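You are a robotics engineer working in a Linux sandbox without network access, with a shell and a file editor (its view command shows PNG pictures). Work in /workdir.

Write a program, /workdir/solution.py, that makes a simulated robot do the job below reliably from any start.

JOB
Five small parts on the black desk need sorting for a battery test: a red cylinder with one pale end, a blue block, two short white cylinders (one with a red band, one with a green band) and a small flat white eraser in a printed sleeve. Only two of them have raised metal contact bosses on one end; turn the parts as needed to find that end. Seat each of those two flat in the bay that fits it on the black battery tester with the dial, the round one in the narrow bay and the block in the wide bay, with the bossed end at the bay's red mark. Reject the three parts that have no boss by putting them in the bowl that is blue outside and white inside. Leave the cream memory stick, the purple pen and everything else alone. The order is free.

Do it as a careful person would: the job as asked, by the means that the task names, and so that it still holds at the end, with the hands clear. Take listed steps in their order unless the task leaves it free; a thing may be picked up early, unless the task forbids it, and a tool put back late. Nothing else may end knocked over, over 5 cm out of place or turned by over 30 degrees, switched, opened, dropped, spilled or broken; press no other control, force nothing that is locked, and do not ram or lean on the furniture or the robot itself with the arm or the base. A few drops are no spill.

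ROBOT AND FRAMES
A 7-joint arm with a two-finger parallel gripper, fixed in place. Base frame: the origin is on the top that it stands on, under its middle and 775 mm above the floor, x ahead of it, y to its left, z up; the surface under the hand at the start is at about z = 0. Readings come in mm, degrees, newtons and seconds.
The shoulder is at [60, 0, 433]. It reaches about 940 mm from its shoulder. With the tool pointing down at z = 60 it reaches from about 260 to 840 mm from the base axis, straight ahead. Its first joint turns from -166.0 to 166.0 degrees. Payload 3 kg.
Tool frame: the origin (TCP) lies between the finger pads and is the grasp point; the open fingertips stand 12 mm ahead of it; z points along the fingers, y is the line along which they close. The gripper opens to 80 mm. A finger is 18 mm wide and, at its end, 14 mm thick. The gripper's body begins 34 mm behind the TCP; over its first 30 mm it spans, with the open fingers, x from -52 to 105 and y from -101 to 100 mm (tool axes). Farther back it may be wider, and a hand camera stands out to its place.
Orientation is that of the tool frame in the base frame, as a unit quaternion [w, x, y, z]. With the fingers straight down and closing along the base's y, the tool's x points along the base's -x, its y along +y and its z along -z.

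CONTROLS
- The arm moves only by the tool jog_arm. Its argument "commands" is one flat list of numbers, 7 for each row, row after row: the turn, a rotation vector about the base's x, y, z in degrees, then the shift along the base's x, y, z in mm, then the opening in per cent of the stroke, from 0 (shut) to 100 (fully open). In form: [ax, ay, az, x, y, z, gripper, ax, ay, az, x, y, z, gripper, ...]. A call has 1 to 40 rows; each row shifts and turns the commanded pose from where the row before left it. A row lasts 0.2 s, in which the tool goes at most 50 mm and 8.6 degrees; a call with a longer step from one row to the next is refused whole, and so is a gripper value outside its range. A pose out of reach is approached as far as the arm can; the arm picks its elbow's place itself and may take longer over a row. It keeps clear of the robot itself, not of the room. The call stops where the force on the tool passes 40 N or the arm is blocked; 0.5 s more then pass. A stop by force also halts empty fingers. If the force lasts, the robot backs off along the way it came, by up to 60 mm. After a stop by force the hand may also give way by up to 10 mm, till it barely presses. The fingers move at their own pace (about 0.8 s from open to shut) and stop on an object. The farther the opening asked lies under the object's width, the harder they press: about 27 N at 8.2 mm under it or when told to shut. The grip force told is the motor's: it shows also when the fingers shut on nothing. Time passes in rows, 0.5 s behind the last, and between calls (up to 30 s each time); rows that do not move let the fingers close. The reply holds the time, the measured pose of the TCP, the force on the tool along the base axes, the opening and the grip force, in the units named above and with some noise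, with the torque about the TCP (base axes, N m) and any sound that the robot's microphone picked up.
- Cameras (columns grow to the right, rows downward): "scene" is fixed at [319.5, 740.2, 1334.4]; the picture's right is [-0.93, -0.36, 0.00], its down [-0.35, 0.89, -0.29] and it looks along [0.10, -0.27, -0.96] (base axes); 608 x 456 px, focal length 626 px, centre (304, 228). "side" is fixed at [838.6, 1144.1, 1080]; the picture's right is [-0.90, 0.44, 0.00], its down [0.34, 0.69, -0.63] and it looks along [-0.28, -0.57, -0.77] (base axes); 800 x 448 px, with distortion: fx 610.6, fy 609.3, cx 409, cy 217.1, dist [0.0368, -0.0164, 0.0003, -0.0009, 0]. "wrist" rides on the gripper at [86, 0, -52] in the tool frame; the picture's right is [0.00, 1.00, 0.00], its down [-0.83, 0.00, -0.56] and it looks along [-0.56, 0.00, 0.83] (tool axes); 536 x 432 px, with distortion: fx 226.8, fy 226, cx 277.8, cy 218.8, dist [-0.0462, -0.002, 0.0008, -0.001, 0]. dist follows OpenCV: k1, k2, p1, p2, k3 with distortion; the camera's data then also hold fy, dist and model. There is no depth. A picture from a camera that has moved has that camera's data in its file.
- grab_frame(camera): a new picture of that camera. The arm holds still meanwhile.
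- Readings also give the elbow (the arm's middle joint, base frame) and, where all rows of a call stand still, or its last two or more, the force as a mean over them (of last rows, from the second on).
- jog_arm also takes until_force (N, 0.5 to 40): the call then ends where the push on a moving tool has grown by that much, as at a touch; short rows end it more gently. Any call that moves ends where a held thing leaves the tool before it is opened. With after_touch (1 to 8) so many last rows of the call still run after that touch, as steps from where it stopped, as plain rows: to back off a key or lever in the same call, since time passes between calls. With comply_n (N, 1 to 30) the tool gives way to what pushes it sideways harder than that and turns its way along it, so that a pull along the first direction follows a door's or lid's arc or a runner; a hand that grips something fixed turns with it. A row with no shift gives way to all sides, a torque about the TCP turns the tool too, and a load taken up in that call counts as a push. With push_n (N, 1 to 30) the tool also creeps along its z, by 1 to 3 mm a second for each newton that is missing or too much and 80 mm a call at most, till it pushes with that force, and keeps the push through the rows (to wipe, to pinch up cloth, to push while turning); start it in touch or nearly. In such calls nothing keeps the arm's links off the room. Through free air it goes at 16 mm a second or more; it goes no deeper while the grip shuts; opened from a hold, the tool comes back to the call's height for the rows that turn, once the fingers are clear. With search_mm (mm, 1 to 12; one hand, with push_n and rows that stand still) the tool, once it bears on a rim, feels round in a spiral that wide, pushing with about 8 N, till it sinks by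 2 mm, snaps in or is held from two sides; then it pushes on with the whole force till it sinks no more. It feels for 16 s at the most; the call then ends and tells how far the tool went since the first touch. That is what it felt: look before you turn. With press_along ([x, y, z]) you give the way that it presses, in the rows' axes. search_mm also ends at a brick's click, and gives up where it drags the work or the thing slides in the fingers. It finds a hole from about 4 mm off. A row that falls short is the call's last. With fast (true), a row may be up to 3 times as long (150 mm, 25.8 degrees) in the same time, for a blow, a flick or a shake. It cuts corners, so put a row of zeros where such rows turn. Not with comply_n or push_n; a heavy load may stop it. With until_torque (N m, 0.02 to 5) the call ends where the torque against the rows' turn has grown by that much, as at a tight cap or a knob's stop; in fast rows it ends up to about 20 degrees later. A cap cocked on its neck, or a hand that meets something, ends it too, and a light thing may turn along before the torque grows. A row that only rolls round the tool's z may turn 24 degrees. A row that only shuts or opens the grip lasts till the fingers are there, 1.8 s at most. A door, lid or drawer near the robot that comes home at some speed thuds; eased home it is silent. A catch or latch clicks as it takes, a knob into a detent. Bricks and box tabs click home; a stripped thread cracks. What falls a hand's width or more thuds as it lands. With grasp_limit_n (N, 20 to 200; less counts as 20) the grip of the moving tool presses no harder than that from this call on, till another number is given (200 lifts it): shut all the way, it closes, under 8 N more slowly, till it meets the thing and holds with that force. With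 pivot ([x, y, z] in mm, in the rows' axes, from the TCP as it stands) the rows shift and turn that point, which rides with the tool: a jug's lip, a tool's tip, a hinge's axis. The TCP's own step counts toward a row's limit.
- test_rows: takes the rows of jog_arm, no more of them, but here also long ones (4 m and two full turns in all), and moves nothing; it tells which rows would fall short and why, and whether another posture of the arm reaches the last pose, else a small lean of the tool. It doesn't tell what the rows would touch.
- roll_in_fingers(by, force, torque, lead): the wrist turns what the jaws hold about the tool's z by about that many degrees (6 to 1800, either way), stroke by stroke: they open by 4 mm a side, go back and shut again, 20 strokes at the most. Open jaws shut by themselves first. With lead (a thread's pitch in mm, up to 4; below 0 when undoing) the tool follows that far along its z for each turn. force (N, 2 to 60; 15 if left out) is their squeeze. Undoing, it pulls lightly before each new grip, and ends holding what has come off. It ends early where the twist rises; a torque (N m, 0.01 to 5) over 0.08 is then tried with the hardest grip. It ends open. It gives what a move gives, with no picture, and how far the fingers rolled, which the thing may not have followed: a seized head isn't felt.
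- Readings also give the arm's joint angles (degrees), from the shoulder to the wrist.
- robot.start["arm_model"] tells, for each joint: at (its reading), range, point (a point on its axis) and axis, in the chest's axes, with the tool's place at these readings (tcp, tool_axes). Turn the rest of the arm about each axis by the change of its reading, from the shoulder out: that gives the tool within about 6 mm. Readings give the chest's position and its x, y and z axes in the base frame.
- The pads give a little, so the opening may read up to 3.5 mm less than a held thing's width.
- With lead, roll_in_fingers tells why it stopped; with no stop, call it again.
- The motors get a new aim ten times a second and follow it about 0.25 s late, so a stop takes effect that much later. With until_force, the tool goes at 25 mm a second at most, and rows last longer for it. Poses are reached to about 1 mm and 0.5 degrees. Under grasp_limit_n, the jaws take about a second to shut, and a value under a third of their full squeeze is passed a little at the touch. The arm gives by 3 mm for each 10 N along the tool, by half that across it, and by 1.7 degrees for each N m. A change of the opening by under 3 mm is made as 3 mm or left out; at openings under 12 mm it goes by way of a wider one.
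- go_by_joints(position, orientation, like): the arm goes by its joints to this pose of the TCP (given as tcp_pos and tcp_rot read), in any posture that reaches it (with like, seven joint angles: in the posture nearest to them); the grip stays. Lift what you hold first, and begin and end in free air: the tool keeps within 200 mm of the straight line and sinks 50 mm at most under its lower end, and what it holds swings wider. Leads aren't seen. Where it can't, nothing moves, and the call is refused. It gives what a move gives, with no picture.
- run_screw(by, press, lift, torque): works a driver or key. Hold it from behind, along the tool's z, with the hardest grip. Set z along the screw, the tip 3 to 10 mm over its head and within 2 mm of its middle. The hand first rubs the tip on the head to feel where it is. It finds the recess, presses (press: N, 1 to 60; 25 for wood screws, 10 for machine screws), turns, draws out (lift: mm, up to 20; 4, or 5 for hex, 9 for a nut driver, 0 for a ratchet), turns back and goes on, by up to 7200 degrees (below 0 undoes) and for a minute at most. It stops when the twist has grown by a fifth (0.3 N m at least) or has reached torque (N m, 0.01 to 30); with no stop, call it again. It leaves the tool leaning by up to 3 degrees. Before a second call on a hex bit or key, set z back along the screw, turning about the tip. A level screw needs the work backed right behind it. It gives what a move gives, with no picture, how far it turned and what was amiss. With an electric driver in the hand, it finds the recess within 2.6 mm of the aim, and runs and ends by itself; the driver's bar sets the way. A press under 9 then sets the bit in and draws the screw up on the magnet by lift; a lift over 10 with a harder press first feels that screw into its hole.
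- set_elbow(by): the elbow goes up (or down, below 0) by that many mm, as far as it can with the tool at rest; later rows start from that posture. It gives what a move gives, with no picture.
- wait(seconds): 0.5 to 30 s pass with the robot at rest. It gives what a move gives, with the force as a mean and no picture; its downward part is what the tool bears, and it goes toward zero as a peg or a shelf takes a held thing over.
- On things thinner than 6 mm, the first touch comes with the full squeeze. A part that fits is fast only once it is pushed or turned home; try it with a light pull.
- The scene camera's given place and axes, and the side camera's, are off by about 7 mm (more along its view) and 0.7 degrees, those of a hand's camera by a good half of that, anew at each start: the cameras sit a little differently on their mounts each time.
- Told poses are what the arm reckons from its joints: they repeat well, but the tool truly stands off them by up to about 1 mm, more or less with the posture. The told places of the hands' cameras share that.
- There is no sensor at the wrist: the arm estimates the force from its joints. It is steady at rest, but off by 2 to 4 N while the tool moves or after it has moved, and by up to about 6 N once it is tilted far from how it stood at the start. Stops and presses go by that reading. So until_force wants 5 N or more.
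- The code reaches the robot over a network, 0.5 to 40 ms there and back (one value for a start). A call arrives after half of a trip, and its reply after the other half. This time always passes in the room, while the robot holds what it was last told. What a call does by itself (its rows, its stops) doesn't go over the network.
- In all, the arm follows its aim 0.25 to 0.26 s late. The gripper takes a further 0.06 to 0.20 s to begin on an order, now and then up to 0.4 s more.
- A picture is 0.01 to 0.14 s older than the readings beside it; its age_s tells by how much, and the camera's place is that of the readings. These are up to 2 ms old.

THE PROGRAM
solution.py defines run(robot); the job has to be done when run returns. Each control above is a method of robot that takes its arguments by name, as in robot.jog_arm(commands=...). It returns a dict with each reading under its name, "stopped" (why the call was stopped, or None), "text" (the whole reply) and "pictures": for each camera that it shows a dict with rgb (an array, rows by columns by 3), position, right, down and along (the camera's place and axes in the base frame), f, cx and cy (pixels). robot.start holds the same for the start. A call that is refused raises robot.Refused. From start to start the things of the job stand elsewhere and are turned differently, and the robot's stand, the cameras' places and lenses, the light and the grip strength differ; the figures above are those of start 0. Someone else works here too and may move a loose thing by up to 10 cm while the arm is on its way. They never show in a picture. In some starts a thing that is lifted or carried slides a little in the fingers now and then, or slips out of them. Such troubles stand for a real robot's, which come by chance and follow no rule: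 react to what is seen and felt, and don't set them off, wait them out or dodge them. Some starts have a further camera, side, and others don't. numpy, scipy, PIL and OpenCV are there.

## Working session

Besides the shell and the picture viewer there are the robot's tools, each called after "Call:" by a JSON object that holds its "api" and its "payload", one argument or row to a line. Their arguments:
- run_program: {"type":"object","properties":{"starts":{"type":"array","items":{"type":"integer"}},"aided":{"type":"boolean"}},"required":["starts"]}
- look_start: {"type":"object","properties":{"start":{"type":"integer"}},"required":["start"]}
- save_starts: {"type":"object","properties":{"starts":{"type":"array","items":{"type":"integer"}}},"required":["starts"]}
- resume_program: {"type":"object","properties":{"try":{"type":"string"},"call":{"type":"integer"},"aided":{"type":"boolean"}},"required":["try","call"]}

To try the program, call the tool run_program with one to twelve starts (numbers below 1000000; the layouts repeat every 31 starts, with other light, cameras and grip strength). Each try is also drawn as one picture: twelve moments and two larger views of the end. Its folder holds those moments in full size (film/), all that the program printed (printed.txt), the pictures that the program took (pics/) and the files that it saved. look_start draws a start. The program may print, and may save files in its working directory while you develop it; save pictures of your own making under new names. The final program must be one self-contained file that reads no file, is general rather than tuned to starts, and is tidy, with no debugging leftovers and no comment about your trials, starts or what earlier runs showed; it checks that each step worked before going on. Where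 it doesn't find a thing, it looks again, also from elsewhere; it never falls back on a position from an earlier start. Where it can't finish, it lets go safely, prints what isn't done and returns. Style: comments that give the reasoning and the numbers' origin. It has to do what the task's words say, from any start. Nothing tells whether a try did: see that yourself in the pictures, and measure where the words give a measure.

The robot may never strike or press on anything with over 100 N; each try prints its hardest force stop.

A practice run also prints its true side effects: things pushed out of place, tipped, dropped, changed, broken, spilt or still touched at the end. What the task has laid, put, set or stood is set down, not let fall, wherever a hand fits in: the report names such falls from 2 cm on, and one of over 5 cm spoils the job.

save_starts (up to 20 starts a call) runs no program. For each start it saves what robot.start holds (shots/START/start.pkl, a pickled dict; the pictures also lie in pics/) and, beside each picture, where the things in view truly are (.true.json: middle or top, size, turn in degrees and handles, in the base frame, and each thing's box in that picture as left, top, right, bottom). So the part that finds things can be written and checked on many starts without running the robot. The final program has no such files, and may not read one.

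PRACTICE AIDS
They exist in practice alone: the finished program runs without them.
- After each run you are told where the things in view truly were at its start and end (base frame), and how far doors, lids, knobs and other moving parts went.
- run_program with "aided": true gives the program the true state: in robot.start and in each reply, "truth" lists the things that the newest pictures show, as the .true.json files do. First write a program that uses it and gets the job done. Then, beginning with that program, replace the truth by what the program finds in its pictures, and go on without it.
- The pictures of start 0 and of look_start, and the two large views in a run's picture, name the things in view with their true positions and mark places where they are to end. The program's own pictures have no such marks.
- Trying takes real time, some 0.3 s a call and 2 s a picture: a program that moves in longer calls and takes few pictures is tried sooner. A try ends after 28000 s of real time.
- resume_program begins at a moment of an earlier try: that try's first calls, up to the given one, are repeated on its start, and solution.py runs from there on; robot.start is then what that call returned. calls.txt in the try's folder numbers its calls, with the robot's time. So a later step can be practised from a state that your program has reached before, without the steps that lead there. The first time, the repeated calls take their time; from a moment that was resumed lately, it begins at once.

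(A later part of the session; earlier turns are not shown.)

```bash
cd /workdir; cat src/45_motion*; cat src/50_room*; cat src/57_things*
```

```text
# ======================================================================================
# Moving the arm.
# ======================================================================================

class Trouble(Exception):
    """A step did not work; the caller tries again or gives it up."""


class Arm:
    """The robot's controls, its latest readings, and what the fingers hold."""

    def __init__(self, robot):
        self.robot = robot
        self.rng = np.random.default_rng(1)
        self.note(robot.start)
        self.asked = self.width     # the opening last asked for, in mm
        self.load = None            # the outline of the held part in the tool frame
        self.shunned = []

    def note(self, reply, aim=None):
        self.q = np.array(reply['joint angles'], float)
        self.pose = shift(*reply['tcp_pos'])
        self.pose[:3, :3] = Rotation.from_quat(np.roll(reply['tcp_rot'], -1)).as_matrix()
        self.width = float(reply['width'])
        # Rows count from the commanded pose, which friction keeps the tool up to 1 mm short of.
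        there = aim is not None and not reply['stopped'] and norm((aim - self.pose)[:3, 3]) < 2.5
        self.aim = aim if there else self.pose
        return reply

    def rows(self, target, step):
        """Rows that lead straight to the target, `step` mm or 4 degrees at a time."""
        twist = np.degrees(Rotation.from_matrix(target[:3, :3] @ self.aim[:3, :3].T).as_rotvec())
        way = target[:3, 3] - self.aim[:3, 3]
        count = int(np.clip(np.ceil(max(norm(way) / step, norm(twist) / 4)), 1, 40))
        return [float(v) for v in (*twist / count, *way / count, self.asked / 0.8)] * count

    def can_jog(self, target):
        return 'fall short' not in self.robot.test_rows(commands=self.rows(target, 10))['text']

    def jog(self, target, step=10, feel=None):
        """Go straight to a pose nearby; with `feel`, stop at a touch of that many newtons. The
        joints' friction can feign a touch, so it counts only if a second push gets no further.
        Returns how many mm are missing."""
        options, missing = {'until_force': feel} if feel else {}, np.inf
        for _ in range(3):
            reply = self.note(self.robot.jog_arm(commands=self.rows(target, step), **options), target)
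            before, missing = missing, norm(self.pose[:3, 3] - target[:3, 3])
            if not (feel and reply['stopped']) or min(missing, before - missing) < 1.5:
                break
        return missing

    def grip(self, opening):
        self.asked = float(np.clip(opening, 0, 80))
        self.note(self.robot.jog_arm(commands=[0, 0, 0, 0, 0, 0, self.asked / 0.8]), self.aim)

    def shut(self, width):
        """Shut on a part of that width. At full speed the fingers would flick it, or a neighbour,
        away; so they first creep up to it in the smallest steps they make, 3 mm down to 12."""
        openings = np.arange(max(width, 12.5), self.width - 3, 3.2)[::-1]
        rows = [float(v) for opening in (*openings, 0) for v in (0, 0, 0, 0, 0, 0, opening / 0.8)]
        self.asked = 0.0
        self.note(self.robot.jog_arm(commands=rows), self.aim)

    def check_load(self):
        """The fingers are told to shut, so they meet as soon as the part is gone."""
        if self.load is not None and self.width < 2.5:
            self.load = None
            raise Trouble('it slipped out of the fingers')

    def step_to(self, q):
        """Go straight to a posture nearby; one that can't be had is shunned from then on."""
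        T = tool_pose(q)
        orientation = np.roll(Rotation.from_matrix(T[:3, :3]).as_quat(), 1).tolist()
        try:
            reply = self.robot.go_by_joints(position=T[:3, 3].tolist(), orientation=orientation, like=q.tolist())
            failed = self.note(reply, T)['stopped']
        except self.robot.Refused:
            if travel(self.q, q) > 50:      # where the wrist passes straight, it takes only short steps
                return self.step_to((self.q + q) / 2) and self.step_to(q)
            failed = True
        self.check_load()
        if failed:
            self.shunned.append(q)
        return not failed

    def go(self, space, goal):
        """Go to a posture on a planned path, in pieces short enough for the robot to take
        each as a straight line of its joints. Returns whether it got there."""
        for _ in range(3):
            out, back = way_out(space, self.q, self.rng), way_out(space, goal, self.rng)
            ends, path = (out[-1], back[-1]), None
            if self.load is not None:
                path = plan_path(space.with_lane(*ends), *ends, self.rng)
            path = path or plan_path(space, *ends, self.rng)
            if path is None:
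                break
            path = out[:-1] + path + back[::-1][1:]
            if all(self.step_to(q) for a, b in zip(path, path[1:]) for q in between(a, b, 330)[1:]):
                return True
            if travel(self.shunned[-1], goal) < 60:
                break
        return False

    def choose(self, space, family, bounds, samples, hurry=1.0):
        """The best Choice that leaves a gap. The search is random, so in a tight spot it is repeated."""
        choices = []
        for _ in range(4):
            choice = choose_posture(space, family, bounds, self.q, self.rng, samples, hurry)
            if choice and choice.gap > LEAST_GAP:
                choices.append(choice)
                if choice.gap > 14 and choice.merit > -25:
                    break
        return max(choices, key=lambda choice: choice.score, default=None)
# ======================================================================================
# The room. Its furniture was measured once, in a frame of its own: x along the desk to the
# right, y towards the wall. Where the robot stands in it is found from the pictures.
# ======================================================================================

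NOTES = [(-596, 77), (-514, 62), (-411, 62), (-241, 62), (-145, 70), (-66, 69)]     # x, z; 74 mm square
MONITOR = (-648, -3), (240, 264), (83, 516)     # its ranges of x, y and z
DARK, LIGHT, ORANGE, YELLOW = range(4)
# How likely each of these four colours is on a kind of surface.
SURFACES = {'floor': (0.15, 0.08, 0.75, 0.02), 'black': (0.90, 0.07, 0.02, 0.01), 'wall': (0.45, 0.42, 0.04, 0.09),
            'piano': (0.70, 0.13, 0.15, 0.02), 'screen': (0.10, 0.74, 0.08, 0.08), 'note': (0.12, 0.15, 0.03, 0.70),
            'unknown': (0.52, 0.24, 0.20, 0.04)}


def room_surfaces(R):
    """What the cameras see of the room at pose R, as (solid, kind of surface)."""
    return [(solid(R, (-1000, 352), (-140, 505), (-30, 0)), 'black'),
            (solid(R, (-3000, 3000), (530, 560), (-775, 2000)), 'wall'),
            (solid(R, (352, 3000), (-140, 530), (-775, 0)), 'unknown'),
            (solid(R, (-3000, -1000), (-140, 530), (-775, 0)), 'unknown'),
            (solid(R @ level(-28, -178, -32), (0, 1200), (-540, 0), (-30, 110)), 'piano'),
            (solid(R @ level(222, 324, -20), (-93, 93), (-105, 105), (0, 342)), 'black'),
            (solid(R, *MONITOR), 'black'),
            (solid(R, (-507, -30), (239, 240), (232, 500)), 'screen'),
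            *[(solid(R, (x - 37, x + 37), (239, 240), (z - 37, z + 37)), 'note') for x, z in NOTES]]


def desk_top(R):
    return solid(R, (-1000, 1500), (-140, 530), (-100, 0))


def furniture(R):
    """All that stands on or by the desk and is high enough to be in the hand's way."""
    return [solid(R, (-3000, 3000), (525, 700), (-100, 2000)),                          # wall
            solid(R, *MONITOR),
            solid(R, (-547, -104), (264, 289), (143, 421)),                             # its back
            solid(R, (-3, 4), (245, 259), (230, 248)),                                  # its button
            solid(R, (-635, -28), (238, 241), (24, 83)),                                # its notes
            solid(R, (-326, -326), (290, 321), (0, 299), 20),                           # its column
            solid(R, (-326, -326), (316, 316), (0, 13), 101),                           # its foot
            solid(R @ level(-294, 291, 60), (20, 120), (-4, 4), (60, 170)),             # its cable
            solid(R @ level(-294, 291, 62), (120, 200), (-4, 4), (0, 80)),
            solid(R @ level(222, 324, -20), (-93, 93), (-105, 105), (0, 342)),          # speaker
            solid(R @ level(217, 308, -20), (-108, 108), (-113, 113), (0, 44)),         # its pad
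            solid(R @ level(120, 166, 6), (-30, 30), (-16, 16), (0, 47)),               # pocket camera
            solid(R, (260, 480), (120, 260), (0, 65)),                                  # odds and ends
            solid(R, (470, 1000), (170, 530), (0, 200)),                                # printer
            solid(R, (-513, -513), (71, 71), (0, 92), 105),                             # headphones
            solid(R, (-900, -620), (-100, 200), (0, 80)),                               # audio interface
            solid(R @ level(-28, -175, -32), (0, 1200), (-540, 0), (-50, 115))]         # piano


def colour_classes(rgb):
    red, green, blue = np.moveaxis(cv2.GaussianBlur(rgb, (0, 0), 1.0) + 10, -1, 0)
    bright = np.maximum(red, green)
    orange = (red > 1.5 * blue) & (red > 1.17 * green) & (bright > 100)
    yellow = (green > 1.25 * blue) & (red < 1.15 * green) & (bright > 100)
    return np.select([orange, yellow, bright > 135], [ORANGE, YELLOW, LIGHT], DARK)


def room_evidence(picture, count, rng, sharpness):
    """Random rays of a picture, most of them near colour borders, with the colour they show."""
    classes = colour_classes(picture.rgb)
    telling = np.where(classes == YELLOW, 3, 1).astype(np.float32)
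    border = cv2.morphologyEx(classes.astype(np.uint8), cv2.MORPH_GRADIENT, np.ones((3, 3))) > 0
    chance = (cv2.GaussianBlur(border * telling, (0, 0), sharpness) + 0.02) * ~picture.robot
    v, u = np.unravel_index(rng.choice(chance.size, count, p=chance.ravel() / chance.sum(dtype=float)), chance.shape)
    rays = picture.rays(np.c_[u, v])
    free = np.isinf(cast(picture.place, rays, STAND).min(1))
    return np.broadcast_to(picture.place, rays.shape)[free], rays[free], classes[v, u][free]


def fit_room(pictures, guess, spread, rng):
    """The room's pose that best explains the pictures' colours, within `spread` (mm, degrees)
    of a guess: the one with the highest mean log likelihood of a ray."""
    solids, kinds = zip(*room_surfaces(np.eye(4)))
    table = np.log([SURFACES[kind] for kind in (*kinds, 'floor', 'unknown')])
    middle = np.array([-130.0, 100.0, 0.0])

    def poses(x):
        return guess @ level(x[:, 0] + middle[0], x[:, 1] + middle[1], x[:, 2]) @ shift(*-middle)

    def rate(x, evidence):
        places, rays, seen = evidence
        scores = []
        for back in np.array_split(inv(poses(x)), len(x) * len(seen) // 20000 + 1):
            if len(back):
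                runs = cast(apply(back, places), rays @ back[:, :3, :3].transpose(0, 2, 1), solids)
                # Rays that run flat meet the far side of the room, which isn't modelled.
                missed = np.where(rays[:, 2] < -0.5, len(solids), len(solids) + 1)
                hit = np.where(np.isinf(runs.min(-1)), missed, runs.argmin(-1))
                scores.append(table[hit, seen].mean(1))
        return np.concatenate(scores)

    def gather(count, sharpness):
        each = [room_evidence(picture, count // len(pictures), rng, sharpness) for picture in pictures]
        return [np.concatenate(a) for a in zip(*each)]

    size = np.array([spread[0], spread[0], spread[1]], float)
    wide = spread[0] > 100
    x = rng.uniform(-size, size, (2500 if wide else 60, 3))
    stages = [(500, 30, 60, (60, 40, 25)), (1500, 10, 15, (25, 12))] if wide else []
    for count, sharpness, keep, steps in stages + [(4000, 3, 6, (12, 6, 3, 1.5, 0.8))]:
        evidence = gather(count, sharpness)
        score = rate(x, evidence)
        for step in steps:
            best = np.argsort(-score)[:keep]
            young = np.repeat(x[best], 6, 0) + rng.normal(size=(6 * keep, 3)) * step * np.array([1, 1, 0.15])
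            x, score = np.r_[x[best], young], np.r_[score[best], rate(young, evidence)]
        x = x[np.argsort(-score)[:2 * keep]]
    return poses(x[:1])[0]


def find_room(pictures, rng):
    """The first picture is the scene camera's, which looks at the part of the desk to be worked on."""
    x, y, _ = pictures[0].on_level(pictures[0].centre, 0)
    return fit_room(pictures, shift(x + 130, y - 100), (400, 180), rng)
# ======================================================================================
# What the things look like. The measures are from close pictures of them.
# ======================================================================================

def fuse_shape(band):
    body = circle(4.7)
    return Shape(cap('dark end', body, -18.7, -1) + cap('dark other end', body, 18.7, 1)
                 + tube('metal cap', body, -18.7, 18.7) + tube('pale body', body, -10.7, 10.7)
                 + tube(band + ' band', body, -3.3, 3.3), (38, 10, 10), symmetric=True)


def cell_shape():
    """The red cylinder is a cell, with one boss on its pale end."""
    body, boss = circle(7), circle(2.6, count=6)
    return Shape(cap('metal rim', body, -24, -1) + cap('dark foot', 0.9 * body, -24, -1)
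                 + cap('dark head', body, 24.5, 1)
                 + tube('metal boss', boss, 24.5, 26.3) + cap('metal boss', boss, 26.3, 1)
                 + tube('metal rim', body, -24, -23.4) + tube('red body', body, -23.4, 13.8)
                 + tube('pale end', body, 13.8, 24.5), (49, 14, 14))


def block_shape(on_edge=False):
    """The blue block is a battery with two bosses on one end."""
    y, z = (8.3, 12.7) if on_edge else (12.7, 8.3)
    body, faces = oblong((-y, y), (-z, z)), []
    for offset in (-6.4, 6.4):
        boss = circle(2.8, *((0, offset) if on_edge else (offset, 0)), count=6)
        faces += tube('metal boss', boss, 20, 24) + cap('metal boss', boss, 24, 1)
    faces = (cap('dark foot', body, -24, -1) + cap('dark head', body, 20, 1) + faces
             + tube(['under', 'left side', 'blue top', 'right side'], body, -24, 20))
    if on_edge:
        return Shape(faces, (48, 17, 26))
    return Shape(faces + flat('large print', oblong((-13, 0.7), (-9, 9)), z)
                 + flat('small print', oblong((11, 14.3), (-10.5, 10.5)), z), (48, 26, 17))


def eraser_shape(on_edge=False):
    body = oblong((-3.3, 3.3), (-6.5, 6.5)) if on_edge else oblong((-6.6, 6.6), (-3.5, 3))
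    return Shape(cap('one end', body, -18.2, -1) + cap('other end', body, 18.2, 1)
                 + tube(['under', 'left side', 'pale top', 'right side'], body, -18.2, 18.2),
                 (37, 7, 13) if on_edge else (37, 13, 7), symmetric=True)


def stick_shape():
    body, plug = circle(1, count=8) * [9.6, 6], oblong((-5.3, 5.3), (-1.5, 1.5))
    faces = tube('plug', plug, 15, 27) + cap('plug', plug, 27, 1)
    for size, x0, x1 in ((0.65, -26.5, 15), (1, -23.5, 12)):
        faces += cap('body end', size * body, x0, -1) + cap('body end', size * body, x1, 1)
        faces += tube(['left', 'top', 'top', 'right'] * 2, size * body, x0, x1)
    return Shape(faces, (53, 18, 14), spot=(-4, 0))


def pen_tip_shape():
    body = circle(4.5)
    faces = cap('end', body, -12, -1) + tube('pale tip', body, -12, 12) + tube('purple barrel', body, 12, 45)
    return Shape(faces, (57, 10, 10))


def cross(x, y, z):
    return (flat('red cross', oblong((x - 5, x + 5), (y - 1.4, y + 1.4)), z)
            + flat('red cross', oblong((x - 1.4, x + 1.4), (y - 5, y + 5)), z))


def minus(x, y, z):
    return flat('pale minus', oblong((x - 5, x + 5), (y - 1.4, y + 1.4)), z)


def button(x, y, z):
    upright = shift(x, y, z) @ turn('y', -90)
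    return [(paint, apply(upright, corners)) for paint, corners in
            tube('button side', circle(9.5, count=16), -6, 0) + cap('red button', circle(9.5, count=16), 0, 1)]


def screw(x, y, z):
    return flat('pale screw', circle(2.4, x, y), z)


def note(x, z):
    square = np.c_[oblong((-37, 37), (-37, 37)), np.zeros(4)]
    return f'yellow note at {x}', apply(shift(x, 239.4, z) @ turn('x', 90), square)


# The tester's marks, with their places in its frame.
MARKS = [(Shape(faces(0, 0, 0)), np.array(place)) for faces, place in (
    (cross, (-40, -45, 37.6)), (cross, (32, -44, 37.6)), (minus, (-40, -7, 37.6)), (minus, (32, -8, 37.6)),
    (button, (47.8, 51.5, 41)),
    (screw, (-63.9, -73.9, 36.3)), (screw, (63.9, 73.9, 36.3)), (screw, (63.9, -73.9, 36.3)))]
TESTER_SHAPE = Shape(flat('pale dial', oblong((-59.3, 14.5), (37.5, 72.2)), 39) + button(47.8, 51.5, 41)
                     + [('mark', corners) for _, corners in cross(-40, -45, 37.6) + cross(32, -44, 37.6)],
                     spot=(-22.4, 54.9))
NOTES_SHAPE = Shape([note(x, z) for x, z in NOTES[2:]])      # those near the monitor's end, where room is tight


def find_bowl(picture, room, least=0.65):
    """The bowl's middle, as the place with most of a bright-to-dark rim round it, or None."""
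    cell, pad = 2.5, 33
    colours, shown, places = top_view(picture, room, (-800, 450), (-230, 600), BOWL_HEIGHT, cell)
    white = np.sqrt(cv2.GaussianBlur(colours.min(-1), (0, 0), 0.6))
    rows, columns = white.shape

    def at(image, offset):
        u, v = np.round(offset / cell).astype(int) + pad
        return image[v:v + rows - 2 * pad, u:u + columns - 2 * pad]

    votes, count = 0, 0
    for way in circle(1, count=48):
        inner, outer = way * (BOWL_RADIUS - 7), way * (BOWL_RADIUS + 3)
        both = at(shown, inner) & at(shown, outer)
        votes, count = votes + both * np.clip((at(white, inner) - at(white, outer)) / 2.5, -1, 1), count + both
    score = cv2.GaussianBlur(votes / np.maximum(count, 28), (0, 0), 1.0)
    best = np.unravel_index(np.argmax(score), score.shape)
    return places[pad:, pad:][best] * [1, 1, 0] if score[best] > least else None


def find_tester(picture, room):
    """The tester's pose, from its dial and button, or None. Other things score under 0.6."""
    spots = bright_spots(picture, room, (-700, 350), (-140, 500), 40, 40, 20)
    found = [m for m in (recognise(picture, TESTER_SHAPE, spot, 0) for spot in spots)
             if m and m.tones and m.quality > 0.7 and m.seen > 0.6]
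    return max(found, key=lambda m: m.quality).pose if found else None


def find_marks(picture, tester):
    """The marks seen near where the tester's pose puts them: (picture, place, pixel, grain)."""
    found = [(place, match(picture, shape, tester @ shift(*place), SLIDE, slack=4, blurs=(2, 1.5, 1, 1, 0, 0, 0)))
             for shape, place in MARKS]
    return [(picture, place, picture.project(m.pose[:3, 3]), m.grain) for place, m in found
            if m and m.tones and m.seen > 0.95 and m.quality > 0.6]


def fit_marks(marks, tester, tester_doubt, mount, mount_doubt=np.zeros(6)):
    """The tester's pose and the camera's mount that put the marks where they were seen, and
    how many marks then agree within a mm. The doubts say how far each number may be off."""
    def poses(x):
        return tester @ level(*x[:3] * tester_doubt), moved(mount, x[3:] * mount_doubt)

    def errors(x):
        T, M = poses(x)
        return np.reshape([(picture.project(apply(T, place), picture.tool @ M) - pixel) * grain
                           for picture, place, pixel, grain in marks], (-1, 2))

    # A mark is found to about 0.4 mm.
    x = least_squares(lambda x: np.r_[errors(x).ravel() / 0.4, x], np.zeros(9), loss='soft_l1').x
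    return (*poses(x), int((norm(errors(x), axis=1) < 1).sum()))


def find_clutter(picture, part):
    """Points on all that shows bright on the desk round a part: cord, pen, stick, other parts.
    What is under 2.5 mm wide is the desk's stitching; what is over 6 mm wide counts as 14 high."""
    colours, shown, places = top_view(picture, part.pose, (-54, 54), (-54, 54), CORD - part.pose[2, 3], 0.8)
    own = np.array([part.solid()]) + [0, 0, 0, 0, 0, 2.5, 2.5, 1, 0, 0]
    free = np.isinf(cast(picture.place, unit(places - picture.place), own)[..., 0])
    excess = standing_out(colours, shown, 39)
    bright = ((excess > max(0.45 * np.percentile(excess[~free], 85), 1)) & free).astype(np.uint8)
    bright, thick = (cv2.morphologyEx(bright, cv2.MORPH_OPEN, cv2.getStructuringElement(cv2.MORPH_ELLIPSE, (n, n)))
                     for n in (4, 9))
    # A thick thing's dim corners reach 3 mm further than what shows bright.
    thick = cv2.dilate(thick, cv2.getStructuringElement(cv2.MORPH_ELLIPSE, (9, 9)))
    return [(x, y, z) for cells, heights in ((bright, [CORD]), (thick, [7, 14]))
            for x, y, _ in places[::3, ::3][cells[::3, ::3] > 0] for z in heights]


def find_slide(picture, part, hold):
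    """How far along its length the held part lies from where `hold` puts it. The fingers
    shade it unevenly, so only the hues are compared, not the brightness."""
    hues = copy(picture)
    blurred = cv2.GaussianBlur(picture.rgb, (0, 0), 0.7)
    hues.rgb, hues.hidden = 500 * blurred / (blurred.sum(-1, keepdims=True) + 100), picture.robot
    expected = picture.tool @ inv(hold)
    found = [m for m in (match(hues, part.shape, expected @ shift(guess), SLIDE, blurs=(1, 0, 0, 0))
                         for guess in np.arange(-10.5, 11, 3)) if m]
    return (inv(expected) @ max(found, key=lambda m: m.quality).pose)[0, 3] if found else 0.0


def new_in_bowl(before, after, bowl):
    """The area in mm2 of the bowl's floor that differs between two pictures from one pose."""
    (old, old_shown, places), (new, new_shown, _) = (top_view(p, shift(*bowl), (-60, 60), (-60, 60), 14, 1.0)
                                                     for p in (before, after))
    floor = old_shown & new_shown & (norm(places[..., :2] - bowl[:2], axis=-1) < 55)
    if not floor.any():
        return 0
    change = np.log(cv2.GaussianBlur(new, (0, 0), 1.0) + 20) - np.log(cv2.GaussianBlur(old, (0, 0), 1.0) + 20)
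    return int((np.abs(change[floor] - np.median(change[floor], 0)).max(-1) > 0.12).sum())
```

```bash
cd /workdir; ls; ls tries 2>/dev/null | tail -5; ls dev; cat dev/sm.sh; cat dev/h.py
```

```text
dev
pics
runs
shots
solution.py
src
start0
ba.py
clean_022.py
clean_028.py
clean_037.py
clean_040.py
common.py
d1.py
devlib.py
e1.py
e2.py
e3.py
e4.py
e5.py
e6.py
ed.py
fake.py
h.py
inj.py
kin0.py
load.py
mk.py
mont.py
o.png
o1.py
o12.png
o2.png
o2.py
o28.png
o3.py
o4.py
o5.py
o6.py
only.py
probe.py
pv.py
pw.py
r0.txt
r1.txt
sm.sh
sph0.py
src_bak1
src_bak2
t1.py
t10.py
t11.py
t12.py
t13.py
t14.py
t15.py
t16.py
t17.py
t18.py
t19.py
t2.py
t20.py
t21.py
t22.py
t23.py
t3.py
t4.py
t5.py
t6.py
t7.py
t8.py
t9.py
t_ba.py
t_ba2.py
t_bowl.py
t_feas.py
t_hand.py
t_marks.py
t_parts.py
t_room.py
t_room2.py
t_rows.py
t_tester.py
t_tune.py
tab.py
tab2.py
up.py
v1.py
v2.py
v3.py
v4.py
v5.py
v6.py
v7.py
world0.py
x1.py
x2.py
#!/bin/bash
# short digest of the notes of a run
for d in /workdir/runs/$1_start*; do echo "## $(basename $d) $(grep -c REFUSED $d/notes.txt) refused"; grep -E "${2:-PRINT|SHIFTED|STOPPED|FAILED|Trace|Error|END|False}" $d/notes.txt | cut -c1-${3:-150} | sed 's/the cylinder with the //; s/array//; s/stopped in row//; s/: the force on the tool//; s/PRINT Trouble with//'; done

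# ---- DEV harness
import pickle,time,builtins,traceback
np.set_printoptions(suppress=True,linewidth=200,precision=1)
DEV=dict(truth=[],log=[],n=0,clock=0,job=None,calls=0,moves=[],at={})
def N(*a):
    with open('notes.txt','a') as f: builtins.print('[%d|%.0fs]'%(DEV['calls'],DEV['clock']),*a,file=f)
def print(*a): N("PRINT",*a)
TN={'the cylinder with the red band':'cartridge fuse','the cylinder with the green band':'cartridge fuse','the eraser':'eraser','the red cylinder':'aa cell','the blue block':'nine volt battery'}
def tpose(part,near):
    c=[t for t in DEV['truth'] if t['name']==TN[part.name]]
    if not c: return None,None
    t=min(c,key=lambda t:norm(t['centre']-near[:3,3])); return level(*t['centre'][:2],t['yaw']-(0 if part.name=='the eraser' else 90),t['centre'][2]),t
def err(part,X):
    T,t=tpose(part,X)
    if T is None: return 'notruth'
    E=inv(T)@X; return 'err %s %.0fdeg tilt %s'%(E[:3,3],wrap(heading(E),180 if part.shape.symmetric else 360),t['tilt'])
def ttester():
    a=[t for t in DEV['truth'] if t['name']=='tester cell bay']; b=[t for t in DEV['truth'] if t['name']=='tester nine volt bay']
    if not(a and b): return None
    D=turn('z',a[0]['yaw']); o=(np.array(a[0]['top'])+np.array(b[0]['top']))/2-apply(D,[-4,-26,0]); D[:2,3]=o[:2]; return D
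def perr(A,B): return 'none' if A is None or B is None else '%s %.1fdeg'%((inv(A)@B)[:2,3],heading(inv(A)@B))
class Spy:
    def __init__(s,r): s.r=r; s.start=r.start; s.Refused=r.Refused; DEV['truth']=r.start.get('truth',[])
    def __getattr__(s,k):
        def f(**kw):
            DEV['calls']+=1; j=DEV['job']; q0=j.arm.q; t0=DEV['clock']
            try: o=getattr(s.r,k)(**kw)
            except s.r.Refused as e: N('REFUSED',k,str(e)[:30],q0,np.array(kw.get('like',0)),j.arm.width,Space(STAND,j.arm.width).clearance(between(q0,np.array(kw.get('like',q0)))).min()); DEV['calls']-=1; DEV['moves'].append(dict(k='refused',q0=q0,q=np.array(kw.get('like',q0)),w=j.arm.width,load=j.arm.load)); raise
            DEV['clock']=o.get('clock',DEV['clock'])
            if 'joint angles' in o: DEV['moves'].append(dict(k=k,call=DEV['calls'],q0=q0,q=np.array(o['joint angles']),dt=DEV['clock']-t0,w=o['width'],load=j.arm.load,truth=o.get('truth'),like=kw.get('like')))
            for t in o.get('truth',[]):
                if t['name'] in ('cereal bowl','battery tester','pen','memory stick','pocket camera','headphones'):
                    old=DEV['at'].setdefault(t['name'],t)
                    if norm(np.subtract(old['centre'],t['centre']))>1.8 or abs(wrap(old['yaw']-t['yaw']))>1.5: N('SHIFTED',t['name'],old['centre'],t['centre'],old['yaw'],t['yaw']); DEV['at'][t['name']]=t
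            if o.get('stopped'): N('STOPPED',k,o['stopped'][:40],o.get('wrist_force'),o.get('tcp_pos'))
            if k=='grab_frame':
                DEV['truth']=o.get('truth',[]); DEV['n']+=1; j=DEV['job']; d=j.desk
                DEV['log'].append(dict(n=DEV['n'],call=DEV['calls'],cam=kw['camera'],data={a:b for a,b in o['pictures'][kw['camera']].items() if a!='rgb'},png=cv2.imencode('.png',np.asarray(o['pictures'][kw['camera']]['rgb']))[1],truth=DEV['truth'],q=j.arm.q,tool=j.arm.pose,width=j.arm.width,mount=d.mount,tester=d.tester,room=d.room,bowl=d.bowl,stack=[f.name for f in traceback.extract_stack() if f.name not in('f','g')][-7:],part=DEV.get('part')))
            return o
        return f
def trace(owner,name,show):
    old=getattr(owner,name) if owner else globals()[name]
    def g(*a,**k):
        r=old(*a,**k); s=show(r,*a,**k)
        if s is not None: N(name,s)
        return r
    setattr(owner,name,g) if owner else globals().__setitem__(name,g)
_ji=Job.__init__
def ji(s,r): DEV['job']=s; DEV['D']=ttester(); _ji(s,r); N('room0',perr(DEV['D'],s.desk.room))
Job.__init__=ji
_ja=Job.attempt
def ja(s,p): DEV['part']=p.name; N('=====',p.name); return _ja(s,p)
Job.attempt=ja
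trace(Desk,'get_bearings',lambda r,d:'room %s doubt %s tester %s leads %s'%(perr(DEV['D'],d.room),d.doubt,perr(DEV['D'],d.tester),[len(p.leads) for p in d.parts]))
trace(Desk,'fit_notes',lambda r,d:'#%d doubt %s end %s'%(DEV['n'],d.doubt,perr(DEV['D']@shift(0,250),d.room@shift(0,250))))
trace(Desk,'seek_bowl',lambda r,d,p:'#%d %s'%(DEV['n'],apply(inv(d.room),d.bowl)))
trace(Desk,'seek_tester',lambda r,d,p:'#%d %s'%(DEV['n'],perr(d.room,d.tester)))
trace(None,'fit_marks',lambda r,m,*a:'#%d %d/%d %s'%(DEV['n'],r[2],len(m),perr(ttester(),r[0])))
trace(Desk,'view',lambda r,d,sp,*a,**k:None if r else 'FAILED %s %s'%(apply(inv(d.room),sp.mean(0)),k))
trace(Desk,'scan',lambda r,d,p:'#%d '%DEV['n']+' '.join('%s:%.2f@%d,%d,%d'%(q.name.split()[-2 if 'band' in q.name else -1],m.score,*apply(inv(d.room),m.pose[:3,3])) for q,m in r))
trace(Desk,'measure_on_level',lambda r,d,p,*a:'%s %s clutter %d'%(r,err(p,p.pose) if r else '',len(p.clutter)))
trace(Desk,'measure_on_tester',lambda r,d,p,*a:'%s %s'%(r,err(p,p.pose)))
def _seated(r,d,p):
    if p.pose[2,3]<30: return None
    T,t=tpose(p,p.pose); D=ttester()
    return '%s ends %s true %s'%(r,(apply(inv(d.tester@p.bay)@p.pose,np.array([(-.5,0,0),(.5,0,0)])*p.size)-np.array([(-.5,0,.5),(.5,0,.5)])*p.size).ravel(),None if T is None or D is None else ((inv(D@p.bay)@T)[:3,3],round(heading(inv(D@p.bay)@T)),t['tilt'],t['foot_top_z']))
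trace(Desk,'is_seated',_seated)
trace(Job,'drift',lambda r,j,p:'#%d moved %.1f unseen %d %s'%(DEV['n'],norm((r@p.pose-p.pose)[:3,3]),p.unseen,err(p,r@p.pose)))
trace(Job,'pick',lambda r,j,p,c,*w:'x %s gap %.0f width %.1f'%(c.x,c.gap,j.arm.width))
trace(Job,'go',lambda r,j,c:None if j.arm.load is None else 'x %s gap %.0f'%(c.x,c.gap))
trace(None,'find_slide',lambda r,pic,p,h:'#%d %s -> %s'%(DEV['n'],r and round(r,1),err(p,pic.tool@inv(h)@shift(r if abs(r)>2.5 else r/3))))
trace(None,'new_in_bowl',lambda r,*a:'#%d %d'%(DEV['n'],r))
trace(Arm,'jog',lambda r,a,*x:None if r<1.2 else 'missing %.1f'%r)
trace(Arm,'go',lambda r,*a:None if r else 'FAILED')
trace(None,'way_out',lambda r,sp,*a:None if len(r)==1 else sp.clearance(r))
_run=run
def run(robot):
    t=time.process_time()
    try: _run(Spy(robot))
    except Exception: N(traceback.format_exc()[-900:]); builtins.print('CRASH')
    finally:
        N('END cpu %.0f'%(time.process_time()-t)); pickle.dump(dict(log=DEV['log'],moves=DEV['moves'],start=dict(robot.start)),open('log.pkl','wb'))
```

```bash
cd /workdir; ls runs | tail -12; cut -c1-190 runs/047_start291/notes.txt | head -70; grep -h "fit_notes" runs/0[2-4]*/notes.txt | sed 's/.*doubt//' | awk '{print}' | tail -60
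```

```text
043_start260
044_start260
045_start260
046_start260
047_start291
047_start307
047_start322
047_start338
047_start353
047_start369
047_start384
047_start400
[0|0s] room0 [-13.1   1. ] -0.5deg
[5|6s] seek_tester #3 [4.8 1.3] 0.1deg
[5|6s] seek_bowl #3 [-325.   -42.5    0. ]
[13|21s] fit_marks #7 20/21 [-0.9 -0.2] -0.5deg
[15|24s] fit_notes #8 doubt 0.0 end [-0.5 -7.5] -1.3deg
[15|24s] scan #8 block:1.75@-142,63,8 eraser:1.45@36,303,3 cylinder:1.78@-183,-38,7 red:1.84@-213,29,5 green:1.81@-115,-87,5
[15|24s] scan #8 block:1.74@-141,55,8 cylinder:1.76@-183,-45,7 red:1.65@-212,22,5 green:1.79@-114,-95,5
[15|24s] scan #8 block:1.79@-141,55,8 cylinder:1.87@-183,-45,7 green:1.87@-114,-94,5 red:1.75@-212,22,5
[15|24s] get_bearings room [-6.3 -7.5] -1.3deg doubt 0.0 tester [-0.9 -0.2] -0.5deg leads [1, 1, 1, 1, 1]
[15|24s] ===== the eraser
[19|52s] scan #9 eraser:1.93@-18,292,3 eraser:1.57@-217,514,3 eraser:1.69@-20,293,3
[19|52s] measure_on_level False  clutter 0
[21|59s] scan #10 eraser:1.92@-18,292,3
[21|59s] measure_on_level True err [ 0.6  1.4 -0.5] -1deg tilt 0 clutter 660
[22|84s] way_out [ 5.7 19.6]
[32|110s] drift #11 moved 0.9 unseen 0 err [ 0.6  0.5 -0.5] -0deg tilt 0
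[34|112s] STOPPED jog_arm stopped in row 5: the force on the tool  [-0.6, -3.7, -3.1] [457.8, -8.5, 35.0]
[35|113s] jog missing 2.5
[36|114s] STOPPED jog_arm stopped in row 2: the force on the tool  [0.9, -5.2, -1.3] [456.4, -9.3, 34.2]
[37|115s] STOPPED jog_arm stopped in row 3: the force on the tool  [1.8, -8.1, -1.1] [457.1, -9.8, 34.6]
[37|115s] jog missing 27.5
[38|116s] jog missing 2.7
[38|116s] PRINT Trouble with the eraser: the fingers came down on something.
[38|116s] ===== the eraser
[40|118s] scan #12 eraser:1.86@-17,292,3
[40|118s] measure_on_level True err [ 0.4  0.5 -0.5] -0deg tilt 0 clutter 657
[40|118s] way_out [ 7.8 13.3]
[55|158s] scan #13 eraser:1.46@17,282,3
[55|158s] PRINT Trouble with the eraser: it is not where it was.
[55|158s] ===== the eraser
[55|158s] way_out [-0.8  7.   9.5]
[62|170s] scan #14 
[62|170s] measure_on_level False  clutter 657
[65|180s] scan #15 
[65|180s] measure_on_level False  clutter 657
[70|195s] scan #16 eraser:1.85@-18,292,3 red:1.69@-217,26,5
[70|195s] measure_on_level True err [ 0.8  0.7 -0.5] -1deg tilt 0 clutter 674
[71|216s] way_out [ 7.5 14.3]
[77|226s] drift #17 moved 0.0 unseen 2 err [ 0.8  0.7 -0.5] -1deg tilt 0
[80|229s] STOPPED jog_arm stopped in row 6: the force on the tool  [-2.4, -3.0, -0.9] [426.9, -10.9, 24.4]
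[81|230s] STOPPED jog_arm stopped in row 3: the force on the tool  [-2.3, -2.0, -0.8] [426.6, -10.5, 23.9]
[81|230s] jog missing 7.8
[82|231s] jog missing 1.4
[82|231s] PRINT Trouble with the eraser: the fingers came down on something.
[82|231s] ===== the eraser
[82|231s] way_out [ 7.  14.7]
[89|245s] scan #18 eraser:1.91@-17,291,3
[89|245s] measure_on_level True err [-0.7  0.9 -0.5] -0deg tilt 0 clutter 680
[95|273s] drift #19 moved 0.0 unseen 3 err [-0.7  0.9 -0.5] -0deg tilt 0
[98|276s] STOPPED jog_arm stopped in row 5: the force on the tool  [-1.7, 0.2, 1.6] [429.9, -12.4, 28.3]
[99|277s] STOPPED jog_arm stopped in row 2: the force on the tool  [-2.1, -0.4, 1.0] [430.2, -11.9, 28.4]
[99|277s] jog missing 12.4
[100|278s] PRINT Trouble with the eraser: the fingers came down on something.
[100|278s] ===== the eraser
[100|278s] way_out [ 5.9 36.7]
[104|287s] scan #20 eraser:1.86@-17,292,3
[104|287s] measure_on_level True err [-0.5  0.5 -0.5] -0deg tilt 0 clutter 688
[109|315s] drift #21 moved 0.0 unseen 4 err [-0.5  0.5 -0.5] -0deg tilt 0
[112|318s] STOPPED jog_arm stopped in row 5: the force on the tool  [-2.3, -1.8, 1.2] [429.5, -11.4, 27.5]
[113|319s] SHIFTED memory stick [392.0, -42.0, 7.0] [391.0, -39.0, 7.0] -115.0 -114.0
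[113|319s] STOPPED jog_arm stopped in row 3: the force on the tool  [-3.2, -0.9, 0.9] [428.8, -10.3, 27.3]
[113|319s] jog missing 10.2
[114|320s] PRINT Trouble with the eraser: the fingers came down on something.
[114|320s] ===== the eraser
[117|326s] scan #22 eraser:1.88@-18,292,3
[117|326s] measure_on_level True err [ 0.1  1.2 -0.5] -1deg tilt 0 clutter 685
[121|352s] drift #23 moved 0.0 unseen 5 err [ 0.1  1.2 -0.5] -1deg tilt 0
[124|355s] STOPPED jog_arm stopped in row 4: the force on the tool  [-1.4, -0.9, 0.6] [439.2, -10.6, 28.0]
[125|356s] STOPPED jog_arm stopped in row 2: the force on the tool  [-2.0, -0.7, 1.4] [439.3, -10.5, 27.9]
[125|356s] jog missing 11.8
[15|20s] fit_notes True
[13|16s] fit_notes True
[13|16s] fit_notes True
[16|21s] fit_notes True
[16|23s] fit_notes True
[14|18s] fit_notes True
[14|19s] fit_notes True
[13|17s] fit_notes True
[17|23s] fit_notes True
[14|18s] fit_notes True
[13|16s] fit_notes True
[14|19s] fit_notes True
[13|18s] fit_notes True
[14|19s] fit_notes True
[17|24s] fit_notes True
[13|18s] fit_notes True
[14|20s] fit_notes True
[20|30s] fit_notes True
[13|21s] fit_notes True
[13|23s] fit_notes True
[19|30s] fit_notes True
[15|26s] fit_notes True
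[15|27s] fit_notes True
[14|27s] fit_notes True
[15|28s] fit_notes True
[14|25s] fit_notes True
[17|30s] fit_notes True
[13|18s] fit_notes True
 0.0 end [-0.2 -0.2] -0.2deg
 0.0 end [-0.  -2.1] -0.3deg
 0.0 end [ 0.  -0.5] -0.1deg
 0.0 end [-0.4 -0.4] -0.1deg
 0.0 end [ 1.  -1.4] -0.2deg
 0.0 end [ 0.4 -2.8] -0.4deg
 0.0 end [-1.6 -0.3] 0.1deg
 0.0 end [-0.5 -7.5] -1.3deg
 0.0 end [-0.6 -1.6] -0.2deg
 0.0 end [ 0.5 -1.6] -0.4deg
 0.0 end [ 0.7 -2.5] -0.4deg
 0.0 end [ 0.2 -1.9] -0.4deg
 0.0 end [-1.  -2.5] -0.6deg
 0.0 end [-1.7 -3.6] -0.5deg
 0.0 end [-0.5 -2. ] -0.1deg
```

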